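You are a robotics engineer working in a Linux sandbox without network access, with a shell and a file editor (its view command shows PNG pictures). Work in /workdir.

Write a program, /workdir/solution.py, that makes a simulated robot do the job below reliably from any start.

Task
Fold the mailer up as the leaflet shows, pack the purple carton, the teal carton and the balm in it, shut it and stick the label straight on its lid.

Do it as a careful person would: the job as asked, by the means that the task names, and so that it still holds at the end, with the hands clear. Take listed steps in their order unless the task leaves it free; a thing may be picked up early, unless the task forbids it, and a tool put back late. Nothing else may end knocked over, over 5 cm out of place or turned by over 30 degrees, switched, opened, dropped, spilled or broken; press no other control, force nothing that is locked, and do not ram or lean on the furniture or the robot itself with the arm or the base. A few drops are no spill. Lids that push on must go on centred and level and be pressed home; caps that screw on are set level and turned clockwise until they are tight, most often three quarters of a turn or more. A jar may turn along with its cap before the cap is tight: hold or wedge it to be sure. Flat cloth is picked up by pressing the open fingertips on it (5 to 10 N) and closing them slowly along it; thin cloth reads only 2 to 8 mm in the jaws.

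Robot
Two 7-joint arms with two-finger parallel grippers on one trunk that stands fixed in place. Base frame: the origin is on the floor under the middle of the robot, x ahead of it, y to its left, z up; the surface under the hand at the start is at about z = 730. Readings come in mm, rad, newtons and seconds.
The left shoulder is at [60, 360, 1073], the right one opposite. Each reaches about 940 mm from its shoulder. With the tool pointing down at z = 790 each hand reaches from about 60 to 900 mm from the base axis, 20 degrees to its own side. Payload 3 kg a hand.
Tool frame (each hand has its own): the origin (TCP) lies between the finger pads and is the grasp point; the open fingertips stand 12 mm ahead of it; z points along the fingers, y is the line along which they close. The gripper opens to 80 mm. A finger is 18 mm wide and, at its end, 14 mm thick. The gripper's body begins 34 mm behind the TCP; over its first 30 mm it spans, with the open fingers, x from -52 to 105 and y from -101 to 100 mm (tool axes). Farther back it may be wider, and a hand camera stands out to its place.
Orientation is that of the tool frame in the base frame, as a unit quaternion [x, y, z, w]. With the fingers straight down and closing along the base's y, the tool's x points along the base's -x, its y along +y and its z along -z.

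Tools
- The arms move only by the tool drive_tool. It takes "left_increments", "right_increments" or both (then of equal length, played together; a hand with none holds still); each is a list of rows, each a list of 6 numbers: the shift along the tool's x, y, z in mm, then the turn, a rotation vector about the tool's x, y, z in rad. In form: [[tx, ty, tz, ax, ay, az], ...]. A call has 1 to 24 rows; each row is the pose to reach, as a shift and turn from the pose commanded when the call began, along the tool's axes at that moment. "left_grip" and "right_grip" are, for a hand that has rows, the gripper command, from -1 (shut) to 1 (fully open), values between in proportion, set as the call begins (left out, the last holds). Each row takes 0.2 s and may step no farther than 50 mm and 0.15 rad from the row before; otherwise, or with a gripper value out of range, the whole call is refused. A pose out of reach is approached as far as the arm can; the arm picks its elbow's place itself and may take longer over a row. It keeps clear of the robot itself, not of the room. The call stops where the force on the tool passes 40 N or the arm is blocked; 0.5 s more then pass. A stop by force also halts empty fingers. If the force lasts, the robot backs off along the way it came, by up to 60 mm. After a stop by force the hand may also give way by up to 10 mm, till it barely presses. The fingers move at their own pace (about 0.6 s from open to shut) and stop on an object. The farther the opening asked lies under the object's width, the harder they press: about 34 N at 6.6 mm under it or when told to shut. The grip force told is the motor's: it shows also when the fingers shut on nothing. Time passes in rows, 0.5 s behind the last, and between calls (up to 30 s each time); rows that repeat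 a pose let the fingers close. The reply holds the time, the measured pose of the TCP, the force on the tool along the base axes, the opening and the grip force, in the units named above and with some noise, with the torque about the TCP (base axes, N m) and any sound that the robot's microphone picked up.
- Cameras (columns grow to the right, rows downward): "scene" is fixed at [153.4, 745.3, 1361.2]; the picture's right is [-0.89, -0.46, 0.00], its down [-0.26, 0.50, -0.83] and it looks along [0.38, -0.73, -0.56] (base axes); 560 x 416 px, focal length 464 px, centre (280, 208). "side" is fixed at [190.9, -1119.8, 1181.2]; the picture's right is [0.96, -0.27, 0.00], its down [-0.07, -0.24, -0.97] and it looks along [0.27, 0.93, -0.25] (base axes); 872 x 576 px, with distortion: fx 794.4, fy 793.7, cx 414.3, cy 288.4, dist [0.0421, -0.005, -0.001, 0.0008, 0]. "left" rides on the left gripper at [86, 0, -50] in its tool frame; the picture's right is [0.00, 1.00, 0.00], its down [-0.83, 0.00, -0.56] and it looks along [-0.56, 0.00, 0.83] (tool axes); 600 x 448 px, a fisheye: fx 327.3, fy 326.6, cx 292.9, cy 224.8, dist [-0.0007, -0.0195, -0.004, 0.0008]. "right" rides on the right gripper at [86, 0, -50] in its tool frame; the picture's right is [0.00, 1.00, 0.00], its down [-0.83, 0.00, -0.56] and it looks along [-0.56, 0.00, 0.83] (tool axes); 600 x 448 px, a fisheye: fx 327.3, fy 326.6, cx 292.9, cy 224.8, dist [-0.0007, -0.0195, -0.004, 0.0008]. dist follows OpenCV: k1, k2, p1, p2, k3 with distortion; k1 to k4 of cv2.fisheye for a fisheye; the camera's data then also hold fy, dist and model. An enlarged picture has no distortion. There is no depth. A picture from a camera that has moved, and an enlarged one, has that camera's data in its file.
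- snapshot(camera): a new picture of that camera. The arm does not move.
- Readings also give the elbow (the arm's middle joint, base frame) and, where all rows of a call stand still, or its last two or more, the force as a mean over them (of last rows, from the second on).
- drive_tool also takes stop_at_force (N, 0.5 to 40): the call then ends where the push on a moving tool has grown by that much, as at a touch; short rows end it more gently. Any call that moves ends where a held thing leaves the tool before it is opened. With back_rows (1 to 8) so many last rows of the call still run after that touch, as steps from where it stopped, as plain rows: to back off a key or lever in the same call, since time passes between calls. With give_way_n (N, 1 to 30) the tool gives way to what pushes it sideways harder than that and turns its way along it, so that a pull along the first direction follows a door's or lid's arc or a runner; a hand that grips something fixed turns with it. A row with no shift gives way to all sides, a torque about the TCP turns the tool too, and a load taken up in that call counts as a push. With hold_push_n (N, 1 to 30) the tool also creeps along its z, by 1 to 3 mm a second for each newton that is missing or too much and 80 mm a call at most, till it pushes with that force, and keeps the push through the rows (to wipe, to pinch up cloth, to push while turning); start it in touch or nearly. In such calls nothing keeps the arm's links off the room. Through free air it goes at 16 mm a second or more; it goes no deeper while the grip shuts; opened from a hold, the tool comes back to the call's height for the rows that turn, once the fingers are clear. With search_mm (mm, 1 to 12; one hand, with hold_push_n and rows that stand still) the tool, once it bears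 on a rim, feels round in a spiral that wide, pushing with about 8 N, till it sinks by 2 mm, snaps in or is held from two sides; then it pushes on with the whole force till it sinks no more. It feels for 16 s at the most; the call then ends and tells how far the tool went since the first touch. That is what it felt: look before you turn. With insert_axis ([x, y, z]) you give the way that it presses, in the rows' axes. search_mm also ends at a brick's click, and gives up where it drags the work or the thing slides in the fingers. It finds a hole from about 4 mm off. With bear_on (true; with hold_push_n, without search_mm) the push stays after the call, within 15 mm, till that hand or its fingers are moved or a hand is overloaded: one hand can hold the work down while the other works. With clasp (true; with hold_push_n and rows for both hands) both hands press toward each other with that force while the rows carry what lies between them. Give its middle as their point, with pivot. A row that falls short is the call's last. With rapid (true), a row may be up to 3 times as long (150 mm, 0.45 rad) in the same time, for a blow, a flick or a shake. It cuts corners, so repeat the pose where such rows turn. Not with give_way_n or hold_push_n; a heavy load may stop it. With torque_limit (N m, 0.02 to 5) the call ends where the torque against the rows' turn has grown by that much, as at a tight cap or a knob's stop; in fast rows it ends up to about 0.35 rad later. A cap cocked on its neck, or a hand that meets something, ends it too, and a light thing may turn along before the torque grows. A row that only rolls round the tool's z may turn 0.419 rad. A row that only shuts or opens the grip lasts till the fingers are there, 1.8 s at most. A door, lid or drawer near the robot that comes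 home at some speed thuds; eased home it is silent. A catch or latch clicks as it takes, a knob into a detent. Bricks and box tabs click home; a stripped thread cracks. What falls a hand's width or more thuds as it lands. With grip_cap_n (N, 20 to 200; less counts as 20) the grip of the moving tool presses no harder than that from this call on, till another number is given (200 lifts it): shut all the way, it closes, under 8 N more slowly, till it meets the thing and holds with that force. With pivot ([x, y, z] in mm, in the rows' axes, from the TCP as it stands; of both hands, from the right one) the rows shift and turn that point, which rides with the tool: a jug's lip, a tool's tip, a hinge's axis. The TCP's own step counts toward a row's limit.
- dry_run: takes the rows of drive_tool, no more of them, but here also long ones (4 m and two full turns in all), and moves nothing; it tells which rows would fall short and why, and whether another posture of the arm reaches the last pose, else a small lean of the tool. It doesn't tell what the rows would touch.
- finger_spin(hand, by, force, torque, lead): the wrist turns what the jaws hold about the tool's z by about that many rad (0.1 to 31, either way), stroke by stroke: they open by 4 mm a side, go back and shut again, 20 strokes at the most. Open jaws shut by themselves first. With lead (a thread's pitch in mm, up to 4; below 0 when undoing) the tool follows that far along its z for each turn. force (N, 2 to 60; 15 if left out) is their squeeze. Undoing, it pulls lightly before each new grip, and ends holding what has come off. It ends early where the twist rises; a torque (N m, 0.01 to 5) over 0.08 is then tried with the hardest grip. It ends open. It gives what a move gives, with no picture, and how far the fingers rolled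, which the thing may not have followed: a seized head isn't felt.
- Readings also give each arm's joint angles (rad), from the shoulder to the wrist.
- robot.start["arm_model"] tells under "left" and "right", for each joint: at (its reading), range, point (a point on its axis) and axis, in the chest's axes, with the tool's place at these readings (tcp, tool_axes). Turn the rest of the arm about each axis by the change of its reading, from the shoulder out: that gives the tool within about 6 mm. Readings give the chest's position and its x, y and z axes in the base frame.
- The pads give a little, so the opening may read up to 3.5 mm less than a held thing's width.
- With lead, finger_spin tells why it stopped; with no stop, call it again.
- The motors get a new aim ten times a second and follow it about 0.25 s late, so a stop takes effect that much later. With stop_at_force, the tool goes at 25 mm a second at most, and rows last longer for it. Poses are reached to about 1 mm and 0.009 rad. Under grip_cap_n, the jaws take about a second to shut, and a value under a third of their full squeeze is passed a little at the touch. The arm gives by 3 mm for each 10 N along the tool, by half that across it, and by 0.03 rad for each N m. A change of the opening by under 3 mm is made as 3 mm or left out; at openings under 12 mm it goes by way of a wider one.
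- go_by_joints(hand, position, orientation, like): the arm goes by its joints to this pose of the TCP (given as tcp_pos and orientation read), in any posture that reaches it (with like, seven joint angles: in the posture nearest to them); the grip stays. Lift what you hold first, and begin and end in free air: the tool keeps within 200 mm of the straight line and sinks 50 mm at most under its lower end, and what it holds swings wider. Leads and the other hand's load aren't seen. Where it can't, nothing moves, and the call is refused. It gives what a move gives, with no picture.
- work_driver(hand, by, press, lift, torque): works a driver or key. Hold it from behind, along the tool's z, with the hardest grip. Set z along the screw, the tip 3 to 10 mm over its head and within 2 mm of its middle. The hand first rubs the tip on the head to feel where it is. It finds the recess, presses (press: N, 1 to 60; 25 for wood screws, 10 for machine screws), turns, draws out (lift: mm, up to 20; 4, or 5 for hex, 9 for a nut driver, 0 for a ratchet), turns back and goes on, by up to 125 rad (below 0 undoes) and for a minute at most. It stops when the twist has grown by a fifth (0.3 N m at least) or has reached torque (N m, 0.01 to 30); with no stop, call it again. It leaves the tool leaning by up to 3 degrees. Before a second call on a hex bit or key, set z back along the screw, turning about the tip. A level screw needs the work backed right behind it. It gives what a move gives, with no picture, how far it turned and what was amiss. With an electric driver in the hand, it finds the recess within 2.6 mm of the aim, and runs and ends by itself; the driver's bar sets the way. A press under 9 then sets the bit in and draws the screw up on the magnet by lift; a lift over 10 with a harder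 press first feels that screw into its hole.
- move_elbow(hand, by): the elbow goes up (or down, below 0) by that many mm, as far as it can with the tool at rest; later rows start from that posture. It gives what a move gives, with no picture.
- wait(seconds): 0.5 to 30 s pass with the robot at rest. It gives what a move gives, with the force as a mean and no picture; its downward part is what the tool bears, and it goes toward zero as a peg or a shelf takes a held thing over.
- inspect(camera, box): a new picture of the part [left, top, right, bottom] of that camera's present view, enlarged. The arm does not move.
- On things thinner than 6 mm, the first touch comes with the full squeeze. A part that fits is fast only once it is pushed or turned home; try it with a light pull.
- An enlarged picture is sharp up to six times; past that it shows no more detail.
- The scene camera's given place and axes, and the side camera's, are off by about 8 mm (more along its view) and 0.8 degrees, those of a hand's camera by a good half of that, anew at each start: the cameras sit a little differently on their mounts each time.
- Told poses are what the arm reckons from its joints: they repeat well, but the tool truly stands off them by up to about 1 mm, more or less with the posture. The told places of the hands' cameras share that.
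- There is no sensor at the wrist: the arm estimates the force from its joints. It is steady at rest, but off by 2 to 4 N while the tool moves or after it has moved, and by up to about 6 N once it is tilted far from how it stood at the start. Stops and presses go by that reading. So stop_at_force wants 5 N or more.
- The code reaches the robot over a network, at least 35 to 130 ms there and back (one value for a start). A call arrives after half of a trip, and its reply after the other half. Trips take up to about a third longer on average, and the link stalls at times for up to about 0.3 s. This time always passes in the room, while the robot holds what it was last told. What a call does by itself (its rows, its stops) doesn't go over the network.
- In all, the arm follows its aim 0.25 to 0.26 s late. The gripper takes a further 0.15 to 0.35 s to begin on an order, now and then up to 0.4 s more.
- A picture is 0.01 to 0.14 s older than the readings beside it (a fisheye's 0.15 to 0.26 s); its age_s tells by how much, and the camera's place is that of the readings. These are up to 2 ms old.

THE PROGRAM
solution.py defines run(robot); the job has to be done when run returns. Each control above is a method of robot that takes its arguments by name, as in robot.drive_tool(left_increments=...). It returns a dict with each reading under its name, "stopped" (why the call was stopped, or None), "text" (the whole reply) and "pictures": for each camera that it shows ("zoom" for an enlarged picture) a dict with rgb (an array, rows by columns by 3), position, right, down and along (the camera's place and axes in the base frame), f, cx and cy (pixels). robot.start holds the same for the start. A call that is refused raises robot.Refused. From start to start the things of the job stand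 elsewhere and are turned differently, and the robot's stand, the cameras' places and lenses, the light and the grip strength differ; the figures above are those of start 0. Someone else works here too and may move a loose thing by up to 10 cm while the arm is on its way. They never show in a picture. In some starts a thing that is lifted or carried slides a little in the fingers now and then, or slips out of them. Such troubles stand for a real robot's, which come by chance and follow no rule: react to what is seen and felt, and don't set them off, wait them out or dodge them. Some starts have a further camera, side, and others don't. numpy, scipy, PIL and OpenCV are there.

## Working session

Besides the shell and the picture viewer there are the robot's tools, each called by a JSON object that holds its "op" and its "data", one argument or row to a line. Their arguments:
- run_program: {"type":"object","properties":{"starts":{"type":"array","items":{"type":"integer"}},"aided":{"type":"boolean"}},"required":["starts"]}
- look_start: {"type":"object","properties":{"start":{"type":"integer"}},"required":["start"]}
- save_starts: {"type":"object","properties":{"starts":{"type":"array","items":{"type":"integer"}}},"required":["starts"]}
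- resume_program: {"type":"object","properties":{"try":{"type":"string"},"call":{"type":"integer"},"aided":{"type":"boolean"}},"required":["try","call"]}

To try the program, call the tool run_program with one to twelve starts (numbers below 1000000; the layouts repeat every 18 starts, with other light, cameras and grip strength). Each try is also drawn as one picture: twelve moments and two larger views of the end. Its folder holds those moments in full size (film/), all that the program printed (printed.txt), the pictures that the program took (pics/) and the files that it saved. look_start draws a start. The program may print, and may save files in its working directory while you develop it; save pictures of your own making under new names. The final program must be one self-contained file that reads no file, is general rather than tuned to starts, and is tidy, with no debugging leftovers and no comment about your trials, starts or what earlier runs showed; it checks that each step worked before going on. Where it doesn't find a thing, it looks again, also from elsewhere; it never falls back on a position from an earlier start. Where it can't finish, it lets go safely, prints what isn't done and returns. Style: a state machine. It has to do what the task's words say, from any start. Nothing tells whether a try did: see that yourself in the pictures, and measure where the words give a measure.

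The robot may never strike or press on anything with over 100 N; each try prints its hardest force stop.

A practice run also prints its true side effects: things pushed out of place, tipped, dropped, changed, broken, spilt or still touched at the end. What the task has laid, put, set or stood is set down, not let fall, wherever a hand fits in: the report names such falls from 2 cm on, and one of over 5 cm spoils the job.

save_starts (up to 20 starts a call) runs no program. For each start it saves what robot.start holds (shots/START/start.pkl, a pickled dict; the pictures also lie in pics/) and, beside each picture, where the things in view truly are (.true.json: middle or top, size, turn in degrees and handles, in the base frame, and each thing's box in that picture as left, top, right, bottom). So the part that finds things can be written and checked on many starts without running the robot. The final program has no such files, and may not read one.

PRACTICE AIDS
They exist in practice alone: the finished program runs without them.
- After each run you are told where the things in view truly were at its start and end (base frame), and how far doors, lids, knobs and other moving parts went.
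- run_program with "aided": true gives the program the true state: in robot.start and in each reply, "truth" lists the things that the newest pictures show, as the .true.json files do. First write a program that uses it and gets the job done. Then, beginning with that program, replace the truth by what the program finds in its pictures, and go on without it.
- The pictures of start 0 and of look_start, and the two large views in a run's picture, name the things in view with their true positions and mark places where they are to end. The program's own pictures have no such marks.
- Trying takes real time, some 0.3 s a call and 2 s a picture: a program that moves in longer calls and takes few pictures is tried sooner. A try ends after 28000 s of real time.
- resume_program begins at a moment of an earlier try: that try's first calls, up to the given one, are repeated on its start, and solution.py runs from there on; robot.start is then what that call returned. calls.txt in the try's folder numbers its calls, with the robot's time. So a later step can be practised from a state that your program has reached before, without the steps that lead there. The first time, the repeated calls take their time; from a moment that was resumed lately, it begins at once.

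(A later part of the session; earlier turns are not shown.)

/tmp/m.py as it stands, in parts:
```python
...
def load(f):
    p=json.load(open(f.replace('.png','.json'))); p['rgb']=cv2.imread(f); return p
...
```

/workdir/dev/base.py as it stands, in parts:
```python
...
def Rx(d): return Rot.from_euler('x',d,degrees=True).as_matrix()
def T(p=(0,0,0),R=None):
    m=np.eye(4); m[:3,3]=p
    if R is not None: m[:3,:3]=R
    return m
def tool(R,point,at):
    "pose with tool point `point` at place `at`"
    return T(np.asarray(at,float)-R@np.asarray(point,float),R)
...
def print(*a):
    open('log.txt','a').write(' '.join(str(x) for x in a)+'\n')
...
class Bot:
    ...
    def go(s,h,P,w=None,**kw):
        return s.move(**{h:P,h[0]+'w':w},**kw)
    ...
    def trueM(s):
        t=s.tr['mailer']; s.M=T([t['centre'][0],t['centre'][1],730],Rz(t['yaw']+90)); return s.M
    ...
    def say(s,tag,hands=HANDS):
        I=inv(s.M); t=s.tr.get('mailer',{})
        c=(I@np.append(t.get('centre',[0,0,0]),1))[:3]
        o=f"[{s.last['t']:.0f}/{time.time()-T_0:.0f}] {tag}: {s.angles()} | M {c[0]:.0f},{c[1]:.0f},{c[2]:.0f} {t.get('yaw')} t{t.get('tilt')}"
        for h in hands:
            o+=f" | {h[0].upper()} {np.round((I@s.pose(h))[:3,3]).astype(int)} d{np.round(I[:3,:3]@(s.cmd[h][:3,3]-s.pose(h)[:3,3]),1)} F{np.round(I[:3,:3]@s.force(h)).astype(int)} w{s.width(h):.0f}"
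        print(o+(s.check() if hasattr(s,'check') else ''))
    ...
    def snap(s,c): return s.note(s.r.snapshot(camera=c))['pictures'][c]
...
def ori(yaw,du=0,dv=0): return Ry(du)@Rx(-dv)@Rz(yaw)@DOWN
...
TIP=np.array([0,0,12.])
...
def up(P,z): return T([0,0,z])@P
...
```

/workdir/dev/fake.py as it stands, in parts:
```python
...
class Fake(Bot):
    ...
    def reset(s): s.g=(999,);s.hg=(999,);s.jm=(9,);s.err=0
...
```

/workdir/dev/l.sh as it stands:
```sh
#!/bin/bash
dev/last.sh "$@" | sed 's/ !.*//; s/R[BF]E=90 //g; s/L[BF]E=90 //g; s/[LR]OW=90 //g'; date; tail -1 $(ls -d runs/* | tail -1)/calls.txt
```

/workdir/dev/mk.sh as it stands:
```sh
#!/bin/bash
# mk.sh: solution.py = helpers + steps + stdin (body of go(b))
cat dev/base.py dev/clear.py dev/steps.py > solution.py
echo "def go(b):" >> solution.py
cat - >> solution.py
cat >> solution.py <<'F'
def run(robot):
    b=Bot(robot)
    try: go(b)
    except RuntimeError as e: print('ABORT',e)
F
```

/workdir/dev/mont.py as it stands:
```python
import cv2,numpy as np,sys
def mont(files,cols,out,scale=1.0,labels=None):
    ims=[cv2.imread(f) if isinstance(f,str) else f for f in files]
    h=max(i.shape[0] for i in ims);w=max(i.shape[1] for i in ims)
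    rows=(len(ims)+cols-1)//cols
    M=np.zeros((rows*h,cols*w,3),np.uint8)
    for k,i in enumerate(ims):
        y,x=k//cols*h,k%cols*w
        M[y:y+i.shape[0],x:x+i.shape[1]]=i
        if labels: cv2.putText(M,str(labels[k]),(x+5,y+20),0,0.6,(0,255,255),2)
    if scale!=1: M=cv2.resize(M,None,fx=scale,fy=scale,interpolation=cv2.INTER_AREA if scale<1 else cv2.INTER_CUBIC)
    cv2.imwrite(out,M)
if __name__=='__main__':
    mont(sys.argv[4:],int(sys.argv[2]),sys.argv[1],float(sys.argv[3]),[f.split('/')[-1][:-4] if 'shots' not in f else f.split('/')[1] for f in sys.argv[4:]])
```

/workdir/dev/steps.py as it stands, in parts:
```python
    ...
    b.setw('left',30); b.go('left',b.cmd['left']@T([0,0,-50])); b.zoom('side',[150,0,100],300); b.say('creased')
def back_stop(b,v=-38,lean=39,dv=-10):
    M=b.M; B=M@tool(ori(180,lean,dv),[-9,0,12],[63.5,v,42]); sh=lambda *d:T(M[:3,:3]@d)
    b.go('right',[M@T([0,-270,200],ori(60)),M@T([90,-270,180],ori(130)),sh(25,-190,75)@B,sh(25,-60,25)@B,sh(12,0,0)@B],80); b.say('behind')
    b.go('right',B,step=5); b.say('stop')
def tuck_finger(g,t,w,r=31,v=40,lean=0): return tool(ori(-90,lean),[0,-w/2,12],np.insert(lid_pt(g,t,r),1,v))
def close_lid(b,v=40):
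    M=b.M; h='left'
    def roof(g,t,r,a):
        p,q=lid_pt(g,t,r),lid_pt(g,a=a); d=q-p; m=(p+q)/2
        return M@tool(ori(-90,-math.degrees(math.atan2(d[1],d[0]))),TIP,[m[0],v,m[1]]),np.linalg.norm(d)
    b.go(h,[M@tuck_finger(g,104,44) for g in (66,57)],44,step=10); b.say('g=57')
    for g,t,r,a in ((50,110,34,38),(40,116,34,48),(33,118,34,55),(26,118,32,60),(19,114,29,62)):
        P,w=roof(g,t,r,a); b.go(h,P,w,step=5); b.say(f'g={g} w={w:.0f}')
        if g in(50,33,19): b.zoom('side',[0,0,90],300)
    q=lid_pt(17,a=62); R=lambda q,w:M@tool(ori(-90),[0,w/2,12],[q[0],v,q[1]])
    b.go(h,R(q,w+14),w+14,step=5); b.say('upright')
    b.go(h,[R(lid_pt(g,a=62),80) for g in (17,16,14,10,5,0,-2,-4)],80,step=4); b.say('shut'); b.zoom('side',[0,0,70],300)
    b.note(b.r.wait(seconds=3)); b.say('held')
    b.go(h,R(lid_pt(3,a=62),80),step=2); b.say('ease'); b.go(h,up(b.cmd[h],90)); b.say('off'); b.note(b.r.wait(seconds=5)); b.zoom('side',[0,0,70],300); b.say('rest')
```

```bash
cd /workdir && dev/mk.sh <<'E'
    b.snap('side'); b.trueM(); b.cmd['left']=up(b.cmd['left'],-1.5)
    b.go('left',[b.M@tuck_finger(g,103,40) for g in (85,75)],step=10); b.say('75')
    back_stop(b); close_lid(b)
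E
cat dev/last.sh; cat dev/arm.py | head -120
```

```text
#!/bin/bash
# last.sh [cols] [scale]: print the newest run's log and make a montage of its pictures
R=$(ls -d runs/* | tail -1); echo $R; cat $R/printed.txt $R/log.txt
F=$(ls $R/pics/*.png | grep -v '/000_' | grep -E "${3:-zoom}")
[ -n "$F" ] && python3 dev/mont.py v/a.png ${1:-3} ${2:-0.7} $F
"offline arm model: FK, incremental IK, sphere clearances"
import pickle,numpy as np
from scipy.spatial.transform import Rotation as Rot
_d=pickle.load(open('/workdir/shots/0/start.pkl','rb')); AM=_d['arm_model']; CH=np.array([0,0,1073.])
class Arm:
    def __init__(s,h):
        m=AM[h]; s.q0=np.array(m['at']); s.p=np.array(m['point'])+CH; s.a=np.array(m['axis']); s.a/=np.linalg.norm(s.a,axis=1)[:,None]
        s.rng=np.array(m['range']); s.T0=np.eye(4); s.T0[:3,3]=np.array(m['tcp'])+CH; s.T0[:3,:3]=Rot.from_matrix(np.array(m['tool_axes']).T).as_matrix()
        sg=1 if h=="left" else -1; W=s.p[4]; a5,a6,a7=sg*s.a[4],s.a[5],sg*s.a[6]; J=s.p[6]+a7*107; E=s.p[3]; a4=s.a[3]
        S=[(5,W-a6*k,55) for k in(40,72)]+[(5,W-a6*92+a5*k,35) for k in(60,120)]+[(5,W+a5*k,60) for k in(180,240,300)]
        S+=[(6,W,52),(6,(W+J)/2,48)]+[(6,J+a7*k,44) for k in(36,0,-40)]+[(7,J+a7*k,44) for k in(-70,-90)]
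        S+=[(4,E+a4*k,62) for k in(-50,50)]
        s.nh=len(S); S+=[(7,(s.T0@np.array([0,y,-66,1]))[:3],36) for y in(-68,-25,25,68)]
        s.S=S; s.q=s.q0.copy(); s.rest=np.array([0,-0.15,0,2.3,0,1.0,0])
    def frames(s,q):
        F=[np.eye(4)]
        for i in range(7):
            R=Rot.from_rotvec(s.a[i]*(q[i]-s.q0[i])).as_matrix(); G=np.eye(4); G[:3,:3]=R; G[:3,3]=s.p[i]-R@s.p[i]; F.append(F[-1]@G)
        return F
    def fk(s,q): return s.frames(q)[7]@s.T0
    def spheres(s,q=None):
        F=s.frames(s.q if q is None else q)
        return np.array([F[l][:3,:3]@p+F[l][:3,3] for l,p,r in s.S]),np.array([r for l,p,r in s.S],float)
    def ik(s,P,it=12,k=0.15):
        q=s.q.copy()
        for n in range(it):
            F=s.frames(q); X=F[7]@s.T0
            e=np.r_[(P[:3,3]-X[:3,3])/1000,Rot.from_matrix(P[:3,:3]@X[:3,:3].T).as_rotvec()]
            Jm=np.zeros((6,7))
            for i in range(7):
                a=F[i][:3,:3]@s.a[i]; p=F[i][:3,:3]@s.p[i]+F[i][:3,3]; Jm[:3,i]=np.cross(a,X[:3,3]-p)/1000; Jm[3:,i]=a
            Ji=Jm.T@np.linalg.inv(Jm@Jm.T+1e-5*np.eye(6))
            w=np.array([1,1,1,1,1,1,.0])
            dq=Ji@e+(k if n<it-3 else 0)*(np.eye(7)-Ji@Jm)@(w*(s.rest-q))
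            q=np.clip(q+dq*min(1,0.3/max(abs(dq).max(),1e-9)),s.rng[:,0],s.rng[:,1])
        s.q=q; X=s.fk(q)
        return np.linalg.norm(X[:3,3]-P[:3,3])+200*Rot.from_matrix(P[:3,:3]@X[:3,:3].T).magnitude()
    def margin(s):
        m=np.minimum(s.q-s.rng[:,0],s.rng[:,1]-s.q); return m.min(),int(m.argmin())+1
def gap(A,B,qa=None,qb=None):
    pa,ra=A.spheres(qa); pb,rb=B.spheres(qb)
    D=np.linalg.norm(pa[:,None]-pb,axis=2)-ra[:,None]-rb; D[A.nh:,B.nh:]=999; i,j=map(int,np.unravel_index(D.argmin(),D.shape))
    return D.min(),(A.S[i][0]+(i>=A.nh),B.S[j][0]+(j>=B.nh))
if __name__=='__main__':
    import json; np.set_printoptions(precision=2,suppress=True,linewidth=200)
    L,R=Arm('left'),Arm('right')
    for o in json.load(open('/workdir/runs/032_start0/joints.json')):
        e=np.linalg.norm(L.fk(o['L'])[:3,3]-np.array(o['PL'])[:3,3])
        for _ in range(4): L.ik(np.array(o['PL'])); R.ik(np.array(o['PR']))
        print(o['tag'],'%.1f'%e,gap(L,R,o['L'],o['R']),'ik',gap(L,R),L.q-o['L'],R.q-o['R'])
```

{"op": "resume_program", "data": {
  "try": "065_start0",
  "call": 291,
  "aided": true
}}

```text
start 0: the program ran to its end; ended at 509 s after 23 calls; force stops 0; side effects: none; picture: runs/068_start0/film.png
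truly, at the start (base frame, mm): mailer middle [529.0, 147.0, 731.0], turned -106.0 degrees; purple carton middle [774.0, -134.0, 749.0], turned -12.0 degrees; mailer inside top [533.0, 146.0, 733.0], turned -106.0 degrees; teal carton middle [760.0, -189.0, 749.0], turned -15.0 degrees; balm middle [746.0, -244.0, 747.0], turned -18.0 degrees; label middle [410.0, -187.0, 805.0], turned -76.0 degrees; label feeder middle [447.0, -178.0, 767.0], turned -76.0 degrees; swatch stick middle [624.0, -368.0, 748.0], turned 89.0 degrees; swatch stick middle [658.0, -368.0, 748.0], turned 90.0 degrees; mailer front wall middle [440.0, 173.0, 731.0], turned to 0.0 degrees (shut 90.0, open 0.0); swatch stick middle [691.0, -368.0, 748.0], turned 91.0 degrees; mailer back wall middle [618.0, 121.0, 731.0], turned to -0.0 degrees (shut 90.0, open 0.0); mailer left outer wall middle [565.0, 272.0, 731.0], turned to 0.0 degrees (shut 90.0, open 0.0); mailer right outer wall middle [492.0, 23.0, 731.0], turned to 0.0 degrees (shut 90.0, open 0.0); mailer left front ear middle [475.0, 291.0, 731.0], turned to -0.0 degrees (shut 90.0, open 0.0); mailer right front ear middle [406.0, 56.0, 731.0], turned to -0.0 degrees (shut 90.0, open 0.0)
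truly, at the end (base frame, mm): mailer middle [453.0, 166.0, 731.0], turned -95.0 degrees; purple carton middle [459.0, 214.0, 746.0], turned -7.0 degrees; mailer inside top [457.0, 165.0, 733.0], turned -95.0 degrees; teal carton middle [455.0, 166.0, 746.0], turned -4.0 degrees; balm middle [452.0, 118.0, 744.0], turned -4.0 degrees; label middle [410.0, -187.0, 805.0], turned -76.0 degrees; mailer tuck flap middle [417.0, 169.0, 890.0], turned to 59.9 degrees (shut 90.0, open 0.0); mailer back wall middle [514.0, 161.0, 763.0], turned to 91.2 degrees (shut 90.0, open 0.0); mailer lid middle [479.0, 164.0, 844.0], turned to 33.7 degrees (shut 90.0, open 0.0); mailer right inner wall middle [445.0, 75.0, 764.0], turned to 94.5 degrees (shut 90.0, open 0.0); mailer left lid wing middle [467.0, 252.0, 831.0], turned to 89.7 degrees (shut 90.0, open 0.0); mailer right wall top middle [445.0, 71.0, 795.0], turned to 84.8 degrees (shut 90.0, open 0.0); mailer right outer wall middle [445.0, 68.0, 763.0], turned to 89.6 degrees (shut 90.0, open 0.0); mailer right lid wing middle [452.0, 81.0, 831.0], turned to 95.3 degrees (shut 90.0, open 0.0); mailer left wall top middle [461.0, 261.0, 795.0], turned to 81.0 degrees (shut 90.0, open 0.0); mailer front wall middle [392.0, 171.0, 763.0], turned to 91.0 degrees (shut 90.0, open 0.0)
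truly, parts that move: mailer front wall turns from 90 (shut) to 0 (open) degrees: 0 at the start, 0 to 91.2 on the way, 91 at the end; mailer back wall turns from 90 (shut) to 0 (open) degrees: -0 at the start, -0 to 91.2 on the way, 91.2 at the end; mailer left outer wall turns from 90 (shut) to 0 (open) degrees: 0 at the start, 0 to 89.6 on the way, 89.6 at the end; mailer right outer wall turns from 90 (shut) to 0 (open) degrees: 0 at the start, 0 to 89.6 on the way, 89.6 at the end; mailer left front ear turns from 90 (shut) to 0 (open) degrees: -0 at the start, -0 to 89.5 on the way, 89.5 at the end; mailer right front ear turns from 90 (shut) to 0 (open) degrees: -0 at the start, -0 to 89.6 on the way, 89.6 at the end; mailer tuck flap turns from 90 (shut) to 0 (open) degrees: 100.8 at the start, 48.9 to 102.8 on the way, 59.9 at the end; mailer lid turns from 90 (shut) to 0 (open) degrees: 1 at the start, 1 to 86.6 on the way, 33.7 at the end
```

```bash
cd /workdir && dev/l.sh 3 0.6
```

```text
runs/068_start0
[477/5] 75: BW=91 FW=89 LIW=98 LLW=90 LWT=81 L=16 RLW=95 RWT=85 TF=103 | M -0,-0,1 -89.0 t0 | L [ 24  40 180] d[0.1 0.0 -1.5] F[0 0 5] w40 | R [ -76 -265  200] d[-0.4 0.0 0.1] F[-1  0  0] w26
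[484/13] behind: BW=90 LLW=90 LWT=81 L=18 RIW=94 RLW=95 RWT=85 TF=101 | M 1,-0,1 -89.0 t0 | L [ 24  40 180] d[0.1 -0.1 -1.3] F[0 1 3] w40 | R [ 91 -42  45] d[-1.4 1.5 0.2] F[-1  0  1] w80
[485/15] stop: BW=91 LLW=90 LWT=81 L=17 RIW=94 RLW=95 RWT=85 TF=102 | M 0,2,1 -91.0 t0 | L [ 24  40 180] d[-0.0 -0.4 -1.2] F[0 2 3] w40 | R [ 80 -42  45] d[-1.7 1.9 0.2] F[ 0 -1  2] w80
[486/17] g=57: BW=91 LLW=90 LWT=81 L=36 RIW=94 RLW=95 RWT=85 TF=100 | M 1,2,1 -92.0 t0 | L [ -3  40 156] d[0.7 -0.4 -0.6] F[-2  0  3] w44 | R [ 80 -42  45] d[-1.7 1.7 0.4] F[-1 -1  2] w80
[488/20] g=50 w=44: BW=90 FW=89 LLW=90 LWT=81 L=43 RIW=94 RLW=95 RWT=85 TF=98 | M 6,4,1 -95.0 t0 | L [-10  40 141] d[-0.2 -0.3 -1.2] F[0 1 3] w44 | R [ 80 -42  45] d[-1.8 1.7 0.6] F[0 0 2] w80
[490/24] g=40 w=48: BW=90 FW=89 LLW=90 LWT=81 L=54 RIW=94 RLW=95 RWT=85 TF=101 | M 7,3,1 -96.0 t0 | L [-16  40 123] d[0.5 -0.4 -1.2] F[-1  3  3] w48 | R [ 80 -42  45] d[-2.3 1.7 0.2] F[ 0 -1  2] w80
[491/26] g=33 w=52: BW=90 FW=89 LLW=90 LWT=81 L=61 RIW=94 RLW=95 RWT=85 TF=102 | M 7,3,1 -96.0 t0 | L [-18  40 111] d[0.8 -0.1 -0.9] F[-4  1  4] w52 | R [ 80 -42  45] d[-2.2 1.8 0.2] F[ 0 -1  1] w80
[492/28] g=26 w=55: BW=90 FW=90 LIW=98 LLW=90 LWT=81 L=63 RIW=94 RLW=95 RWT=85 TF=100 | M 7,3,1 -96.0 t0 | L [-19  40 106] d[-0.5 0.3 -5.6] F[-5  5 20] w57 | R [ 80 -42  45] d[-2.6 1.7 0.1] F[1 0 1] w80
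[493/31] g=19 w=59: BW=90 FW=87 LIW=98 LLW=90 LWT=81 L=63 RIW=94 RLW=95 RWT=85 TF=98 | M 7,3,1 -96.0 t0 | L [-21  40 102] d[-1.2 0.2 -11.3] F[-1  4 36] w61 | R [ 80 -42  46] d[-2.4 1.9 0.0] F[1 0 2] w80
[494/33] upright: BW=91 FW=89 LIW=98 LLW=90 LWT=81 L=73 RIW=94 RLW=95 TF=72 | M 5,3,1 -96.0 t0 | L [-28  41  95] d[-0.4 -0.6 -0.7] F[1 1 2] w73 | R [ 79 -41  45] d[-1.4 1.3 0.4] F[-1  0  2] w80
[497/37] shut: BW=91 FW=91 LIW=98 LLW=90 LWT=81 L=86 RIW=94 RLW=95 TF=52 | M 3,2,1 -95.0 t0 | L [-35  40  80] d[-0.4 -0.1 -6.0] F[-5  3 17] w79 | R [ 79 -42  45] d[-1.6 1.6 0.2] F[-1  0  2] w80
[501/42] held: BW=91 FW=91 LIW=98 LLW=90 LWT=81 L=87 RIW=94 RLW=95 TF=49 | M 3,2,1 -95.0 t0 | L [-35  40  79] d[-0.4 -0.1 -5.8] F[-5  3 16] w79 | R [ 79 -42  45] d[-1.6 1.6 0.2] F[-1  1  2] w80
[502/44] ease: BW=91 FW=91 LIW=98 LLW=90 LWT=81 L=85 RIW=94 RLW=95 TF=57 | M 3,2,1 -95.0 t0 | L [-34  40  82] d[-0.6 -0.0 -1.4] F[-2  1  1] w80 | R [ 80 -42  45] d[-1.9 1.5 0.4] F[-1  1  2] w80
[504/45] off: BW=91 LLW=90 LWT=81 L=34 RIW=94 RLW=95 RWT=85 TF=60 | M 2,3,1 -95.0 t0 | L [-35  41 171] d[0.3 -0.7 -0.5] F[1 1 0] w80 | R [ 80 -42  45] d[-1.8 1.6 0.5] F[-3  1  0] w80
[509/49] rest: BW=91 LLW=90 LWT=81 L=34 RIW=94 RLW=95 RWT=85 TF=60 | M 2,3,1 -95.0 t0 | L [-35  41 171] d[0.1 -0.7 -0.3] F[1 1 0] w80 | R [ 80 -42  45] d[-1.8 1.5 0.4] F[-3  1  1] w80
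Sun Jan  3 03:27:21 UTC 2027
314 509.1 s inspect
```

View /workdir/v/a.png

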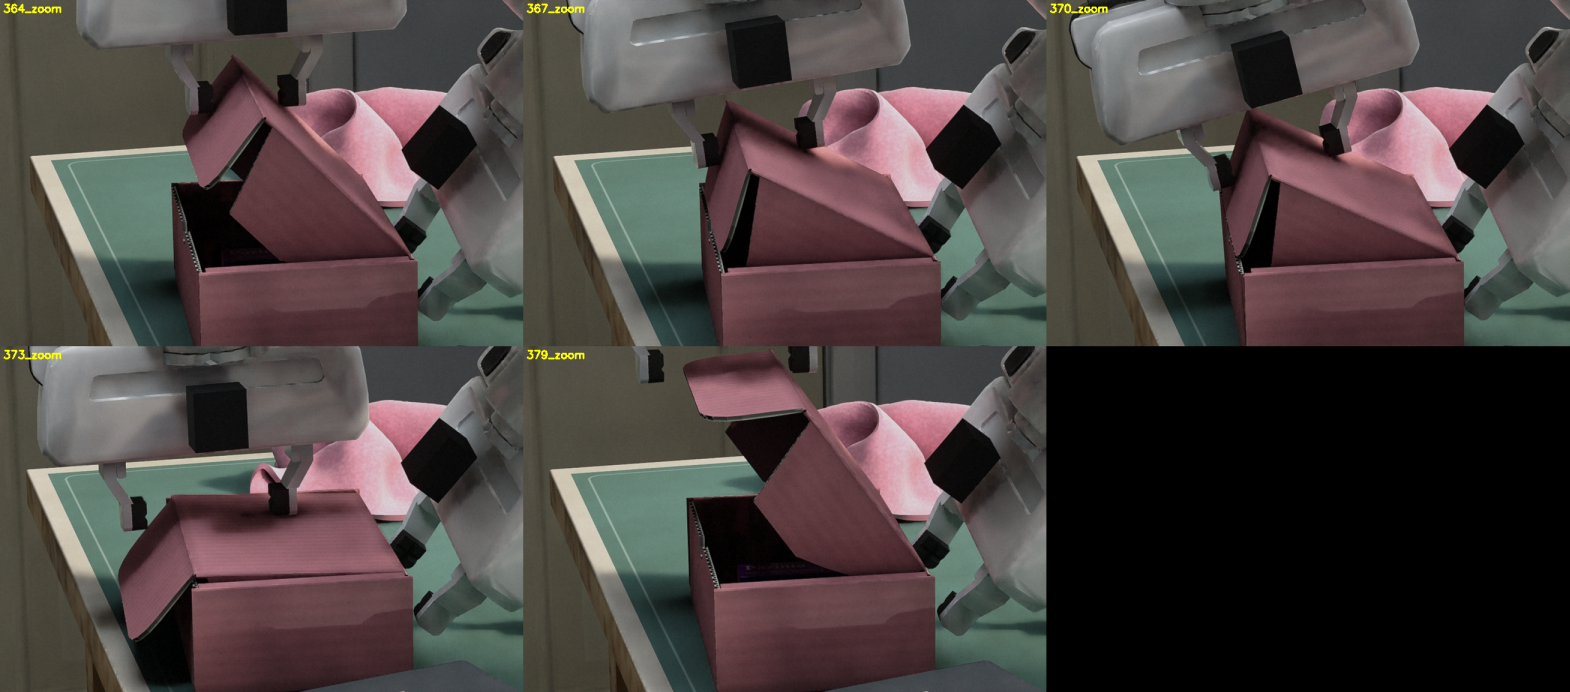

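```bash
cd /workdir && cat dev/fake.py dev/off.py dev/clear.py; python3 - <<'E'
import pickle
d=pickle.load(open('shots/0/start.pkl','rb')); print(d['arm_model']['right']['range'])
E
```

```text
exec(open('/workdir/dev/off.py').read())
class _R:
    def wait(s,**k): return {}
class Fake(Bot):
    def __init__(s,M,quiet=False):
        s.M=M; s.r=_R(); s.last={'t':0}; s.w={'left':80,'right':80}; s.A={'left':AL,'right':AR}; s.quiet=quiet
        for A in (AL,AR): A.q=A.q0.copy()
        s.cmd={h:s.A[h].fk(s.A[h].q) for h in HANDS}; s.reset()
    def reset(s): s.g=(999,);s.hg=(999,);s.jm=(9,);s.err=0
    def note(s,r): return r
    def trueM(s): return s.M
    def zoom(s,*a): pass
    def pose(s,h): return s.cmd[h]
    def move(s,left=None,right=None,step=40,turn=0.14,lw=None,rw=None,**kw):
        paths={h:([p] if isinstance(p,np.ndarray) else list(p)) for h,p in zip(HANDS,(left,right)) if p is not None}
        n=max(len(p) for p in paths.values())
        for p in paths.values(): p+= [p[-1]]*(n-len(p))
        if lw is not None: s.w['left']=lw
        if rw is not None: s.w['right']=rw
        for k in range(n):
            m=1; prev=dict(s.cmd)
            for h in paths:
                d,a=apart(prev[h],paths[h][k]); m=max(m,math.ceil(d/45),math.ceil(a/.25))
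            for j in range(1,m+1):
                for h in paths:
                    s.cmd[h]=between(prev[h],paths[h][k],j/m); s.err=max(s.err,s.A[h].ik(s.cmd[h],7)); mm,jj=s.A[h].margin(); s.jm=min(s.jm,(round(float(mm),2),h[0]+str(jj)))
                d,kk=gap(AL,AR); s.g=min(s.g,(round(d),kk))
                if j==m or j%2==0:
                    d,kk=hands_gap(s.cmd['left'],s.w['left'],s.cmd['right'],s.w['right']); s.hg=min(s.hg,(round(d),kk))
        return s.last
    def say(s,tag,hands=None):
        bad=s.g[0]<28 or s.hg[0]<8 or s.jm[0]<0.12 or s.err>2
        if bad or not s.quiet: print('  ','!!' if bad else '  ',tag,'arm',s.g,'hand',s.hg,'jm',s.jm,'err%.0f'%s.err)
        s.reset()
exec(open('/workdir/dev/steps.py').read())
def mark(b,n): pass
LAY=((225,65),(285,220),(350,15),(360,150))
import sys; sys.path.insert(0,'/workdir/dev')
from arm import Arm,gap
exec(open('/workdir/dev/base.py').read().replace('def print','def _p'))
exec(open('/workdir/dev/clear.py').read())
AL,AR=Arm('left'),Arm('right')
def solve(A,P,fresh):
    if fresh:
        A.q=A.q0.copy(); X=A.fk(A.q)
        for t in np.linspace(0,1,6)[1:]: A.ik(between(X,P,t),6)
    return A.ik(P,8)
def ev(pairs,wl=40,wr=40,hands=True):
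    "pairs: list of (PL,PR); returns min arm gap, min hand gap, min joint margin, max err"
    g=hg=(999,);jm=(9,);err=0
    for i,(PL,PR) in enumerate(pairs):
        for n,A,P in(('L',AL,PL),('R',AR,PR)):
            err=max(err,solve(A,P,i==0)); m,j=A.margin(); jm=min(jm,(round(float(m),2),n+str(j),i))
        d,k=gap(AL,AR); g=min(g,(round(d),k,i))
        if hands: d,k=hands_gap(PL,wl,PR,wr); hg=min(hg,(round(d),k,i))
    return f'arm{g} hand{hg} jm{jm} err{err:.0f}'

# ---- practice only: clearance checks
def _panels():
    P={'base':(None,None,None,[(-61.5,-98.3),(61.5,-98.3),(61.5,98.3),(-61.5,98.3)])}
    rect=lambda a,b,c,d:[(a,c),(b,c),(b,d),(a,d)]
    P['front wall']=('base',(-61.5,0),(0,1),rect(-124,-61.5,-95,95))
    P['back wall']=('base',(61.5,0),(0,-1),rect(61.5,124,-95,95))
    P['lid']=('back wall',(124,0),(0,-1),rect(124,244,-87,87))
    P['tuck flap']=('lid',(244,0),(0,-1),[(244,-83),(285,-83),(300,-68),(300,68),(285,83),(244,83)])
    for s,n in((1,'left'),(-1,'right')):
        m=lambda pts:[(u,s*v) for u,v in pts]
        for k,w in((-1,'front'),(1,'back')):
            P[f'{n} {w} ear']=(w+' wall',(0,s*95),(s,0),m([(k*64,95),(k*121,95),(k*119,130),(k*106,152),(k*64,152)]))
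        P[n+' lid wing']=('lid',(0,s*87),(s,0),m([(127,87),(238,87),(219,141),(178,141),(146,120)]))
        P[n+' outer wall']=('base',(0,s*98.4),(s,0),m(rect(-63,63,98.4,161)))
        P[n+' wall top']=(n+' outer wall',(0,s*161),(s,0),m(rect(-60,60,161,168)))
        P[n+' inner wall']=(n+' wall top',(0,s*168),(s,0),m([(-60,168),(60,168),(56.5,229.5),(-56.5,229.5)]))
    return P
_P=_panels()
def _frames(ang):
    F={}
    for n,(par,pt,ax,_) in _P.items():
        if par is None: F[n]=np.eye(4); continue
        R=Rot.from_rotvec(np.radians(ang.get(n,0))*np.array([*ax,0.])).as_matrix()
        F[n]=F[par]@tool(R,[*pt,1.5],[*pt,1.5])
    return F
def _fill(poly,step=5):
    poly=np.array(poly,np.float32); lo,hi=poly.min(0),poly.max(0)
    pts=[(x,y) for x in np.arange(lo[0],hi[0],step*2) for y in np.arange(lo[1],hi[1],step*2) if cv2.pointPolygonTest(poly,(float(x),float(y)),False)>=0]
    for a,c in zip(poly,np.roll(poly,-1,0)):
        pts+=list(np.linspace(a,c,int(np.linalg.norm(a-c)/3)+2))
    return np.c_[np.array(pts),np.full(len(pts),1.5),np.ones(len(pts))]
_PP={n:_fill(p[3]) for n,p in _P.items()}
def _boxes(w):
    B={'body':[(-21,21,-98,98,-46,-34),(-31,31,-102,102,-85,-46),(-31,31,-70,70,-100,-85)],'box':[(-52,-30,-20,20,-78,-42)],
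       'cam':[(78,105,-16,16,-74,-46),(30,80,-10,10,-85,-58)],'wrist':[(-44,44,-30,30,-270,-100),(-30,30,-44,44,-270,-100)]}
    B['finger']=[(-10.5,10.5,*sorted((s*w/2,s*(w/2+y))),z0,z1) for s in(1,-1) for y,z0,z1 in((18,-14,-5.5),(25,-34,-14))]
    B['tip']=[(-9,9,*sorted((s*w/2,s*(w/2+13.2))),-5.5,12) for s in(1,-1)]
    return {k:np.array(v,float) for k,v in B.items()}
def _sd(pts,bx):
    c=(bx[:,0::2]+bx[:,1::2])/2; e=(bx[:,1::2]-bx[:,0::2])/2
    q=np.abs(pts[:,None,:3]-c)-e
    return (np.linalg.norm(np.maximum(q,0),axis=2)+np.minimum(q.max(2),0)).min()
def _edges(bx):
    o=[]
    for b in bx:
        for i in range(3):
            t=np.linspace(b[2*i],b[2*i+1],int((b[2*i+1]-b[2*i])/7)+2); j,k=(i+1)%3,(i+2)%3
            for a in b[2*j:2*j+2]:
                for c in b[2*k:2*k+2]:
                    p=np.ones((len(t),4)); p[:,i]=t; p[:,j]=a; p[:,k]=c; o.append(p)
    return np.vstack(o)
def hands_gap(A,wa,B,wb):
    if np.linalg.norm(A[:3,3]-B[:3,3])>480: return 999,''
    best=(999,'')
    for X,wx,Y,wy,f in((A,wa,B,wb,0),(B,wb,A,wa,1)):
        by=_boxes(wy); al=np.vstack(list(by.values()))
        for n,bx in _boxes(wx).items():
            p=_edges(bx)@(inv(Y)@X).T; d=_sd(p,al)
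            if d<best[0]: m=min(by,key=lambda k:_sd(p,by[k])); best=(d,f'{m}/{n}' if f else f'{n}/{m}')
    return best
def card_gaps(H,w,ang,limit=4):
    F=_frames(ang); o=[]
    for part,bx in _boxes(w).items():
        if part=='tip': continue
        z=(_edges(bx)@H.T)[:,2].min()
        if z<limit: o.append(f'{part}/table {z:.0f}')
        for n in _P:
            d=_sd(_PP[n]@(inv(H)@F[n]).T,bx)-1.5
            if d<limit: o.append(f'{part}/{n} {d:.0f}')
    return o
def _check(s):
    ang={n[7:]:t['now'] for n,t in s.tr.items() if 'now' in t and n.startswith('mailer ')}
    t=s.tr['mailer']; I=inv(T([t['centre'][0],t['centre'][1],730],Rz(t['yaw']+90)))
    o=[h[0].upper()+':'+x for h in HANDS if s.pose(h)[2,3]<1020 for x in card_gaps(I@s.pose(h),s.width(h),ang)]
    d,n=hands_gap(s.pose('left'),s.width('left'),s.pose('right'),s.width('right'))
    if d<15: o.append(f'HANDS {n} {d:.0f}')
    return ' !'+', '.join(o) if o else ''
Bot.check=_check
[[-2.86234, 2.86234], [-1.72788, 1.72788], [-2.86234, 2.86234], [0.10472, 3.03687], [-2.86234, 2.86234], [-0.57596, 3.12414], [-3.64774, 2.07694]]
```

```bash
cd /workdir && python3 - <<'E'
s=open('dev/steps.py').read()
s=s.replace("def back_stop(b,v=-38,lean=39,dv=-10):\n    M=b.M; B=M@tool(ori(180,lean,dv),[-9,0,12],[63.5,v,42])","def back_stop(b,v=-24,lean=42,dv=-12):\n    M=b.M; B=M@tool(Rx(-dv)@ori(180,lean),[-9,0,12],[64,v,40])")
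open('dev/steps.py','w').write(s)
E
cat > /tmp/t.py <<'E'
exec(open('/workdir/dev/fake.py').read())
for c in ((449,162),(480,60),(450,220)):
  for v in (12,20):
    print(c,v)
    b=Fake(T([*c,730]),False)
    b.go('left',b.M@tuck_finger(75,103,40,v=v)); b.go('right',b.M@tool(ori(0,-20),TIP,[-80,-260,190])); b.reset()
    back_stop(b); close_lid(b,v)
E
python3 /tmp/t.py | grep -E "^\(|behind|stop|g=57|shut|!!"
```

```text
(449, 162) 12
      behind arm (58, (8, 6)) hand (42, 'tip/body') jm (0.22, 'r4') err0
      stop arm (51, (8, 6)) hand (39, 'body/wrist') jm (0.51, 'r2') err0
      g=57 arm (75, (8, 7)) hand (46, 'body/body') jm (0.36, 'l4') err0
   !! shut arm (56, (8, 7)) hand (6, 'body/box') jm (0.32, 'l4') err0
(449, 162) 20
      behind arm (65, (8, 6)) hand (43, 'tip/body') jm (0.22, 'r4') err0
      stop arm (58, (8, 6)) hand (43, 'body/wrist') jm (0.51, 'r2') err0
      g=57 arm (75, (8, 7)) hand (46, 'body/body') jm (0.36, 'l4') err0
      shut arm (59, (8, 7)) hand (10, 'body/box') jm (0.31, 'l4') err0
(480, 60) 12
   !! behind arm (46, (8, 6)) hand (42, 'tip/body') jm (0.11, 'r4') err0
      stop arm (40, (8, 6)) hand (39, 'body/wrist') jm (0.65, 'r2') err0
      g=57 arm (71, (8, 6)) hand (46, 'body/body') jm (0.61, 'l4') err0
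   !! shut arm (56, (8, 7)) hand (6, 'body/box') jm (0.59, 'l4') err0
(480, 60) 20
   !! behind arm (53, (8, 6)) hand (43, 'tip/body') jm (0.11, 'r4') err0
      stop arm (47, (8, 6)) hand (43, 'body/wrist') jm (0.65, 'r2') err0
      g=57 arm (71, (8, 6)) hand (46, 'body/body') jm (0.61, 'l4') err0
      shut arm (59, (8, 7)) hand (10, 'body/box') jm (0.57, 'l4') err0
(450, 220) 12
   !! behind arm (69, (8, 7)) hand (42, 'tip/body') jm (0.09, 'r2') err34
   !! stop arm (60, (8, 6)) hand (39, 'body/wrist') jm (0.23, 'r2') err14
      g=57 arm (75, (8, 7)) hand (46, 'body/body') jm (0.31, 'l4') err0
   !! shut arm (53, (8, 7)) hand (6, 'body/box') jm (0.25, 'l4') err0
(450, 220) 20
   !! behind arm (74, (8, 7)) hand (43, 'tip/body') jm (0.09, 'r2') err34
   !! stop arm (64, (8, 6)) hand (43, 'body/wrist') jm (0.23, 'r2') err14
      g=57 arm (75, (8, 7)) hand (46, 'body/body') jm (0.31, 'l4') err0
      shut arm (57, (8, 7)) hand (10, 'body/box') jm (0.24, 'l4') err0
```

```bash
cd /workdir && python3 - <<'E'
s=open('dev/steps.py').read()
s=s.replace("def back_stop(b,v=-24,lean=42,dv=-12)","def back_stop(b,v=-32,lean=42,dv=-12)")
s=s.replace("[M@tuck_finger(g,104,44) for g in (66,57)],44,step=10); b.say('g=57')","[M@tuck_finger(g,t,44,v=v) for g,t in ((60,96),(55,104))],44,step=10); b.say('g=55')")
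open('dev/steps.py','w').write(s)
E
dev/mk.sh <<'E'
    b.snap('side'); b.trueM(); b.cmd['left']=up(b.cmd['left'],-1.5)
    b.go('left',[b.M@tuck_finger(g,t,40,v=v) for g,t,v in ((85,101,40),(78,96,37),(70,90,34),(62,86,32))],step=10); b.snap('side'); b.say('62')
    back_stop(b); close_lid(b,32)
E
```

```text
(no output)
```

{"op": "resume_program", "data": {
  "try": "065_start0",
  "call": 291,
  "aided": true
}}

```text
start 0: the program ran to its end; ended at 509 s after 24 calls; force stops 0; side effects: none; picture: runs/069_start0/film.png
truly, at the start (base frame, mm): mailer middle [529.0, 147.0, 731.0], turned -106.0 degrees; purple carton middle [774.0, -134.0, 749.0], turned -12.0 degrees; mailer inside top [533.0, 146.0, 733.0], turned -106.0 degrees; teal carton middle [760.0, -189.0, 749.0], turned -15.0 degrees; balm middle [746.0, -244.0, 747.0], turned -18.0 degrees; label middle [410.0, -187.0, 805.0], turned -76.0 degrees; label feeder middle [447.0, -178.0, 767.0], turned -76.0 degrees; swatch stick middle [624.0, -368.0, 748.0], turned 89.0 degrees; swatch stick middle [658.0, -368.0, 748.0], turned 90.0 degrees; mailer front wall middle [440.0, 173.0, 731.0], turned to 0.0 degrees (shut 90.0, open 0.0); swatch stick middle [691.0, -368.0, 748.0], turned 91.0 degrees; mailer back wall middle [618.0, 121.0, 731.0], turned to -0.0 degrees (shut 90.0, open 0.0); mailer left outer wall middle [565.0, 272.0, 731.0], turned to 0.0 degrees (shut 90.0, open 0.0); mailer right outer wall middle [492.0, 23.0, 731.0], turned to 0.0 degrees (shut 90.0, open 0.0); mailer left front ear middle [475.0, 291.0, 731.0], turned to -0.0 degrees (shut 90.0, open 0.0); mailer right front ear middle [406.0, 56.0, 731.0], turned to -0.0 degrees (shut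 90.0, open 0.0)
truly, at the end (base frame, mm): mailer middle [449.0, 160.0, 731.0], turned -90.0 degrees; purple carton middle [453.0, 209.0, 746.0], turned -3.0 degrees; teal carton middle [452.0, 161.0, 746.0], turned 1.0 degrees; balm middle [453.0, 114.0, 744.0], turned 1.0 degrees; label middle [410.0, -187.0, 805.0], turned -76.0 degrees; mailer back wall middle [510.0, 160.0, 763.0], turned to 91.0 degrees (shut 90.0, open 0.0); mailer lid middle [449.0, 160.0, 792.0], turned to 91.2 degrees (shut 90.0, open 0.0); mailer right lid wing middle [449.0, 75.0, 769.0], turned to 95.3 degrees (shut 90.0, open 0.0); mailer right inner wall middle [449.0, 69.0, 764.0], turned to 94.5 degrees (shut 90.0, open 0.0); mailer right wall top middle [449.0, 65.0, 795.0], turned to 84.8 degrees (shut 90.0, open 0.0); mailer right outer wall middle [449.0, 62.0, 763.0], turned to 89.6 degrees (shut 90.0, open 0.0); mailer left wall top middle [449.0, 255.0, 795.0], turned to 81.0 degrees (shut 90.0, open 0.0); mailer left lid wing middle [449.0, 247.0, 769.0], turned to 89.7 degrees (shut 90.0, open 0.0); mailer tuck flap middle [390.0, 160.0, 762.0], turned to 88.4 degrees (shut 90.0, open 0.0); mailer front wall middle [387.0, 160.0, 763.0], turned to 89.4 degrees (shut 90.0, open 0.0); mailer left inner wall middle [449.0, 252.0, 765.0], turned to 98.3 degrees (shut 90.0, open 0.0)
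truly, parts that move: mailer front wall turns from 90 (shut) to 0 (open) degrees: 0 at the start, 0 to 89.4 on the way, 89.4 at the end; mailer back wall turns from 90 (shut) to 0 (open) degrees: -0 at the start, -0 to 91.1 on the way, 91 at the end; mailer left outer wall turns from 90 (shut) to 0 (open) degrees: 0 at the start, 0 to 89.6 on the way, 89.6 at the end; mailer right outer wall turns from 90 (shut) to 0 (open) degrees: 0 at the start, 0 to 89.6 on the way, 89.6 at the end; mailer left front ear turns from 90 (shut) to 0 (open) degrees: -0 at the start, -0 to -0 on the way, -0 at the end; mailer right front ear turns from 90 (shut) to 0 (open) degrees: -0 at the start, -0 to 89.5 on the way, 89.5 at the end; mailer tuck flap turns from 90 (shut) to 0 (open) degrees: 100.8 at the start, 85.6 to 113.7 on the way, 88.4 at the end; mailer lid turns from 90 (shut) to 0 (open) degrees: 1 at the start, 1 to 91.2 on the way, 91.2 at the end
```

```bash
cd /workdir && dev/l.sh 3 0.6
```

```text
runs/069_start0
[477/7] 62: BW=91 FW=89 LIW=98 LLW=90 LWT=81 L=26 RLW=95 RWT=85 TF=88 | M 1,-3,1 -89.0 t0 | L [ -2  32 171] d[0.2 -0.3 -0.5] F[0 1 4] w40 | R [ -76 -265  200] d[-0.3 0.0 0.1] F[-1  0 -1] w26
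[485/17] behind: BW=91 LLW=90 LWT=81 L=27 RIW=94 RLW=95 RWT=85 TF=86 | M 3,-3,1 -89.0 t0 | L [ -2  32 171] d[-0.0 -0.3 -0.7] F[0 0 3] w40 | R [ 92 -34  42] d[-0.9 1.5 0.4] F[-1  0  2] w80
[486/18] stop: BW=91 LLW=90 LWT=81 L=27 RIW=94 RLW=95 RWT=85 TF=86 | M 3,-3,1 -90.0 t0 | L [ -2  32 171] d[-0.0 -0.3 -0.7] F[0 1 2] w40 | R [ 80 -34  42] d[-1.3 1.4 1.0] F[-2  1  2] w80
[487/20] g=55: BW=91 LLW=90 LWT=81 L=34 RIW=94 RLW=95 RWT=85 TF=102 | M 3,-3,1 -90.0 t0 | L [ -5  32 153] d[0.0 0.1 -0.8] F[-2  3  3] w44 | R [ 81 -34  43] d[-1.8 1.3 0.1] F[-1  0  2] w80
[488/22] g=50 w=44: BW=91 LIW=98 LLW=90 LWT=81 L=40 RIW=94 RLW=95 RWT=85 TF=108 | M 3,-3,1 -90.0 t0 | L [-11  32 140] d[-0.1 -0.4 -0.8] F[-1  3  3] w44 | R [ 81 -34  43] d[-1.9 1.3 0.1] F[0 0 2] w80
[490/26] g=40 w=48: BW=91 FW=89 LLW=90 LWT=81 L=50 RIW=94 RLW=95 RWT=85 TF=113 | M 3,-3,1 -90.0 t0 | L [-16  32 123] d[0.2 -0.2 -1.0] F[-3  0  4] w48 | R [ 81 -34  43] d[-2.1 1.5 0.0] F[1 1 2] w80
[491/29] g=33 w=52: BW=91 FW=89 LIW=98 LLW=90 LWT=81 L=57 RIW=94 RLW=95 TF=113 | M 3,-4,1 -91.0 t0 | L [-18  32 111] d[0.5 0.1 -0.9] F[-4 -1  5] w52 | R [ 81 -34  43] d[-2.3 1.3 0.0] F[2 0 1] w80
[492/32] g=26 w=55: BW=91 FW=89 LIW=98 LLW=90 LWT=81 L=63 RIW=94 RLW=95 TF=114 | M 3,-4,1 -91.0 t0 | L [-19  32 102] d[0.2 -0.3 -1.6] F[-4  0  6] w55 | R [ 81 -34  43] d[-2.2 1.4 0.1] F[2 0 1] w80
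[493/34] g=19 w=59: BW=91 FW=89 LIW=98 LLW=90 LWT=81 L=70 RIW=94 RLW=95 TF=108 | M 3,-3,1 -91.0 t0 | L [-23  32  92] d[0.9 -0.0 -0.9] F[-3  1  3] w60 | R [ 81 -34  43] d[-2.1 1.3 -0.1] F[ 1 -1  1] w80
[494/36] upright: BW=91 FW=89 LIW=98 LLW=90 LWT=81 L=71 RIW=94 RLW=95 TF=102 | M -1,-3,1 -90.0 t0 | L [-28  32  95] d[-1.0 -0.5 -0.9] F[0 0 3] w73 | R [ 80 -34  43] d[-1.6 1.0 0.2] F[-2  0  1] w80
[497/40] shut: BW=91 FW=89 LIW=98 LLW=90 LWT=81 L=91 RIW=94 RLW=95 TF=88 | M -2,-3,1 -90.0 t0 | L [-35  32  76] d[-0.1 -0.1 -2.3] F[-1  1  6] w80 | R [ 80 -34  43] d[-1.6 1.3 0.1] F[-1  0  0] w80
[501/46] held: BW=91 FW=89 LIW=98 LLW=90 LWT=81 L=91 RIW=94 RLW=95 TF=88 | M -2,-3,1 -90.0 t0 | L [-35  32  76] d[-0.1 -0.1 -2.2] F[-1  1  6] w80 | R [ 80 -34  43] d[-1.6 1.3 0.1] F[-1  0  1] w80
[502/48] ease: BW=91 FW=89 LIW=98 LLW=90 LWT=81 L=91 RIW=94 RLW=95 TF=88 | M -2,-3,1 -90.0 t0 | L [-35  33  80] d[0.1 -0.5 0.2] F[0 1 0] w80 | R [ 80 -34  43] d[-1.6 1.3 0.2] F[-1  0  1] w80
[503/48] off: BW=91 LLW=90 LWT=81 L=91 RIW=94 RLW=95 RWT=85 TF=88 | M -2,-3,1 -90.0 t0 | L [-35  33 171] d[-0.1 -0.5 -0.1] F[0 0 0] w80 | R [ 80 -34  42] d[-1.7 1.3 0.4] F[-3  0  0] w80
[509/52] rest: BW=91 LLW=90 LWT=81 L=91 RIW=94 RLW=95 RWT=85 TF=88 | M -2,-3,1 -90.0 t0 | L [-35  32 171] d[-0.3 -0.4 -0.2] F[0 1 0] w80 | R [ 80 -34  43] d[-1.6 1.0 0.2] F[-3  0  0] w80
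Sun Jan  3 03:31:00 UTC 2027
315 509.1 s inspect
```

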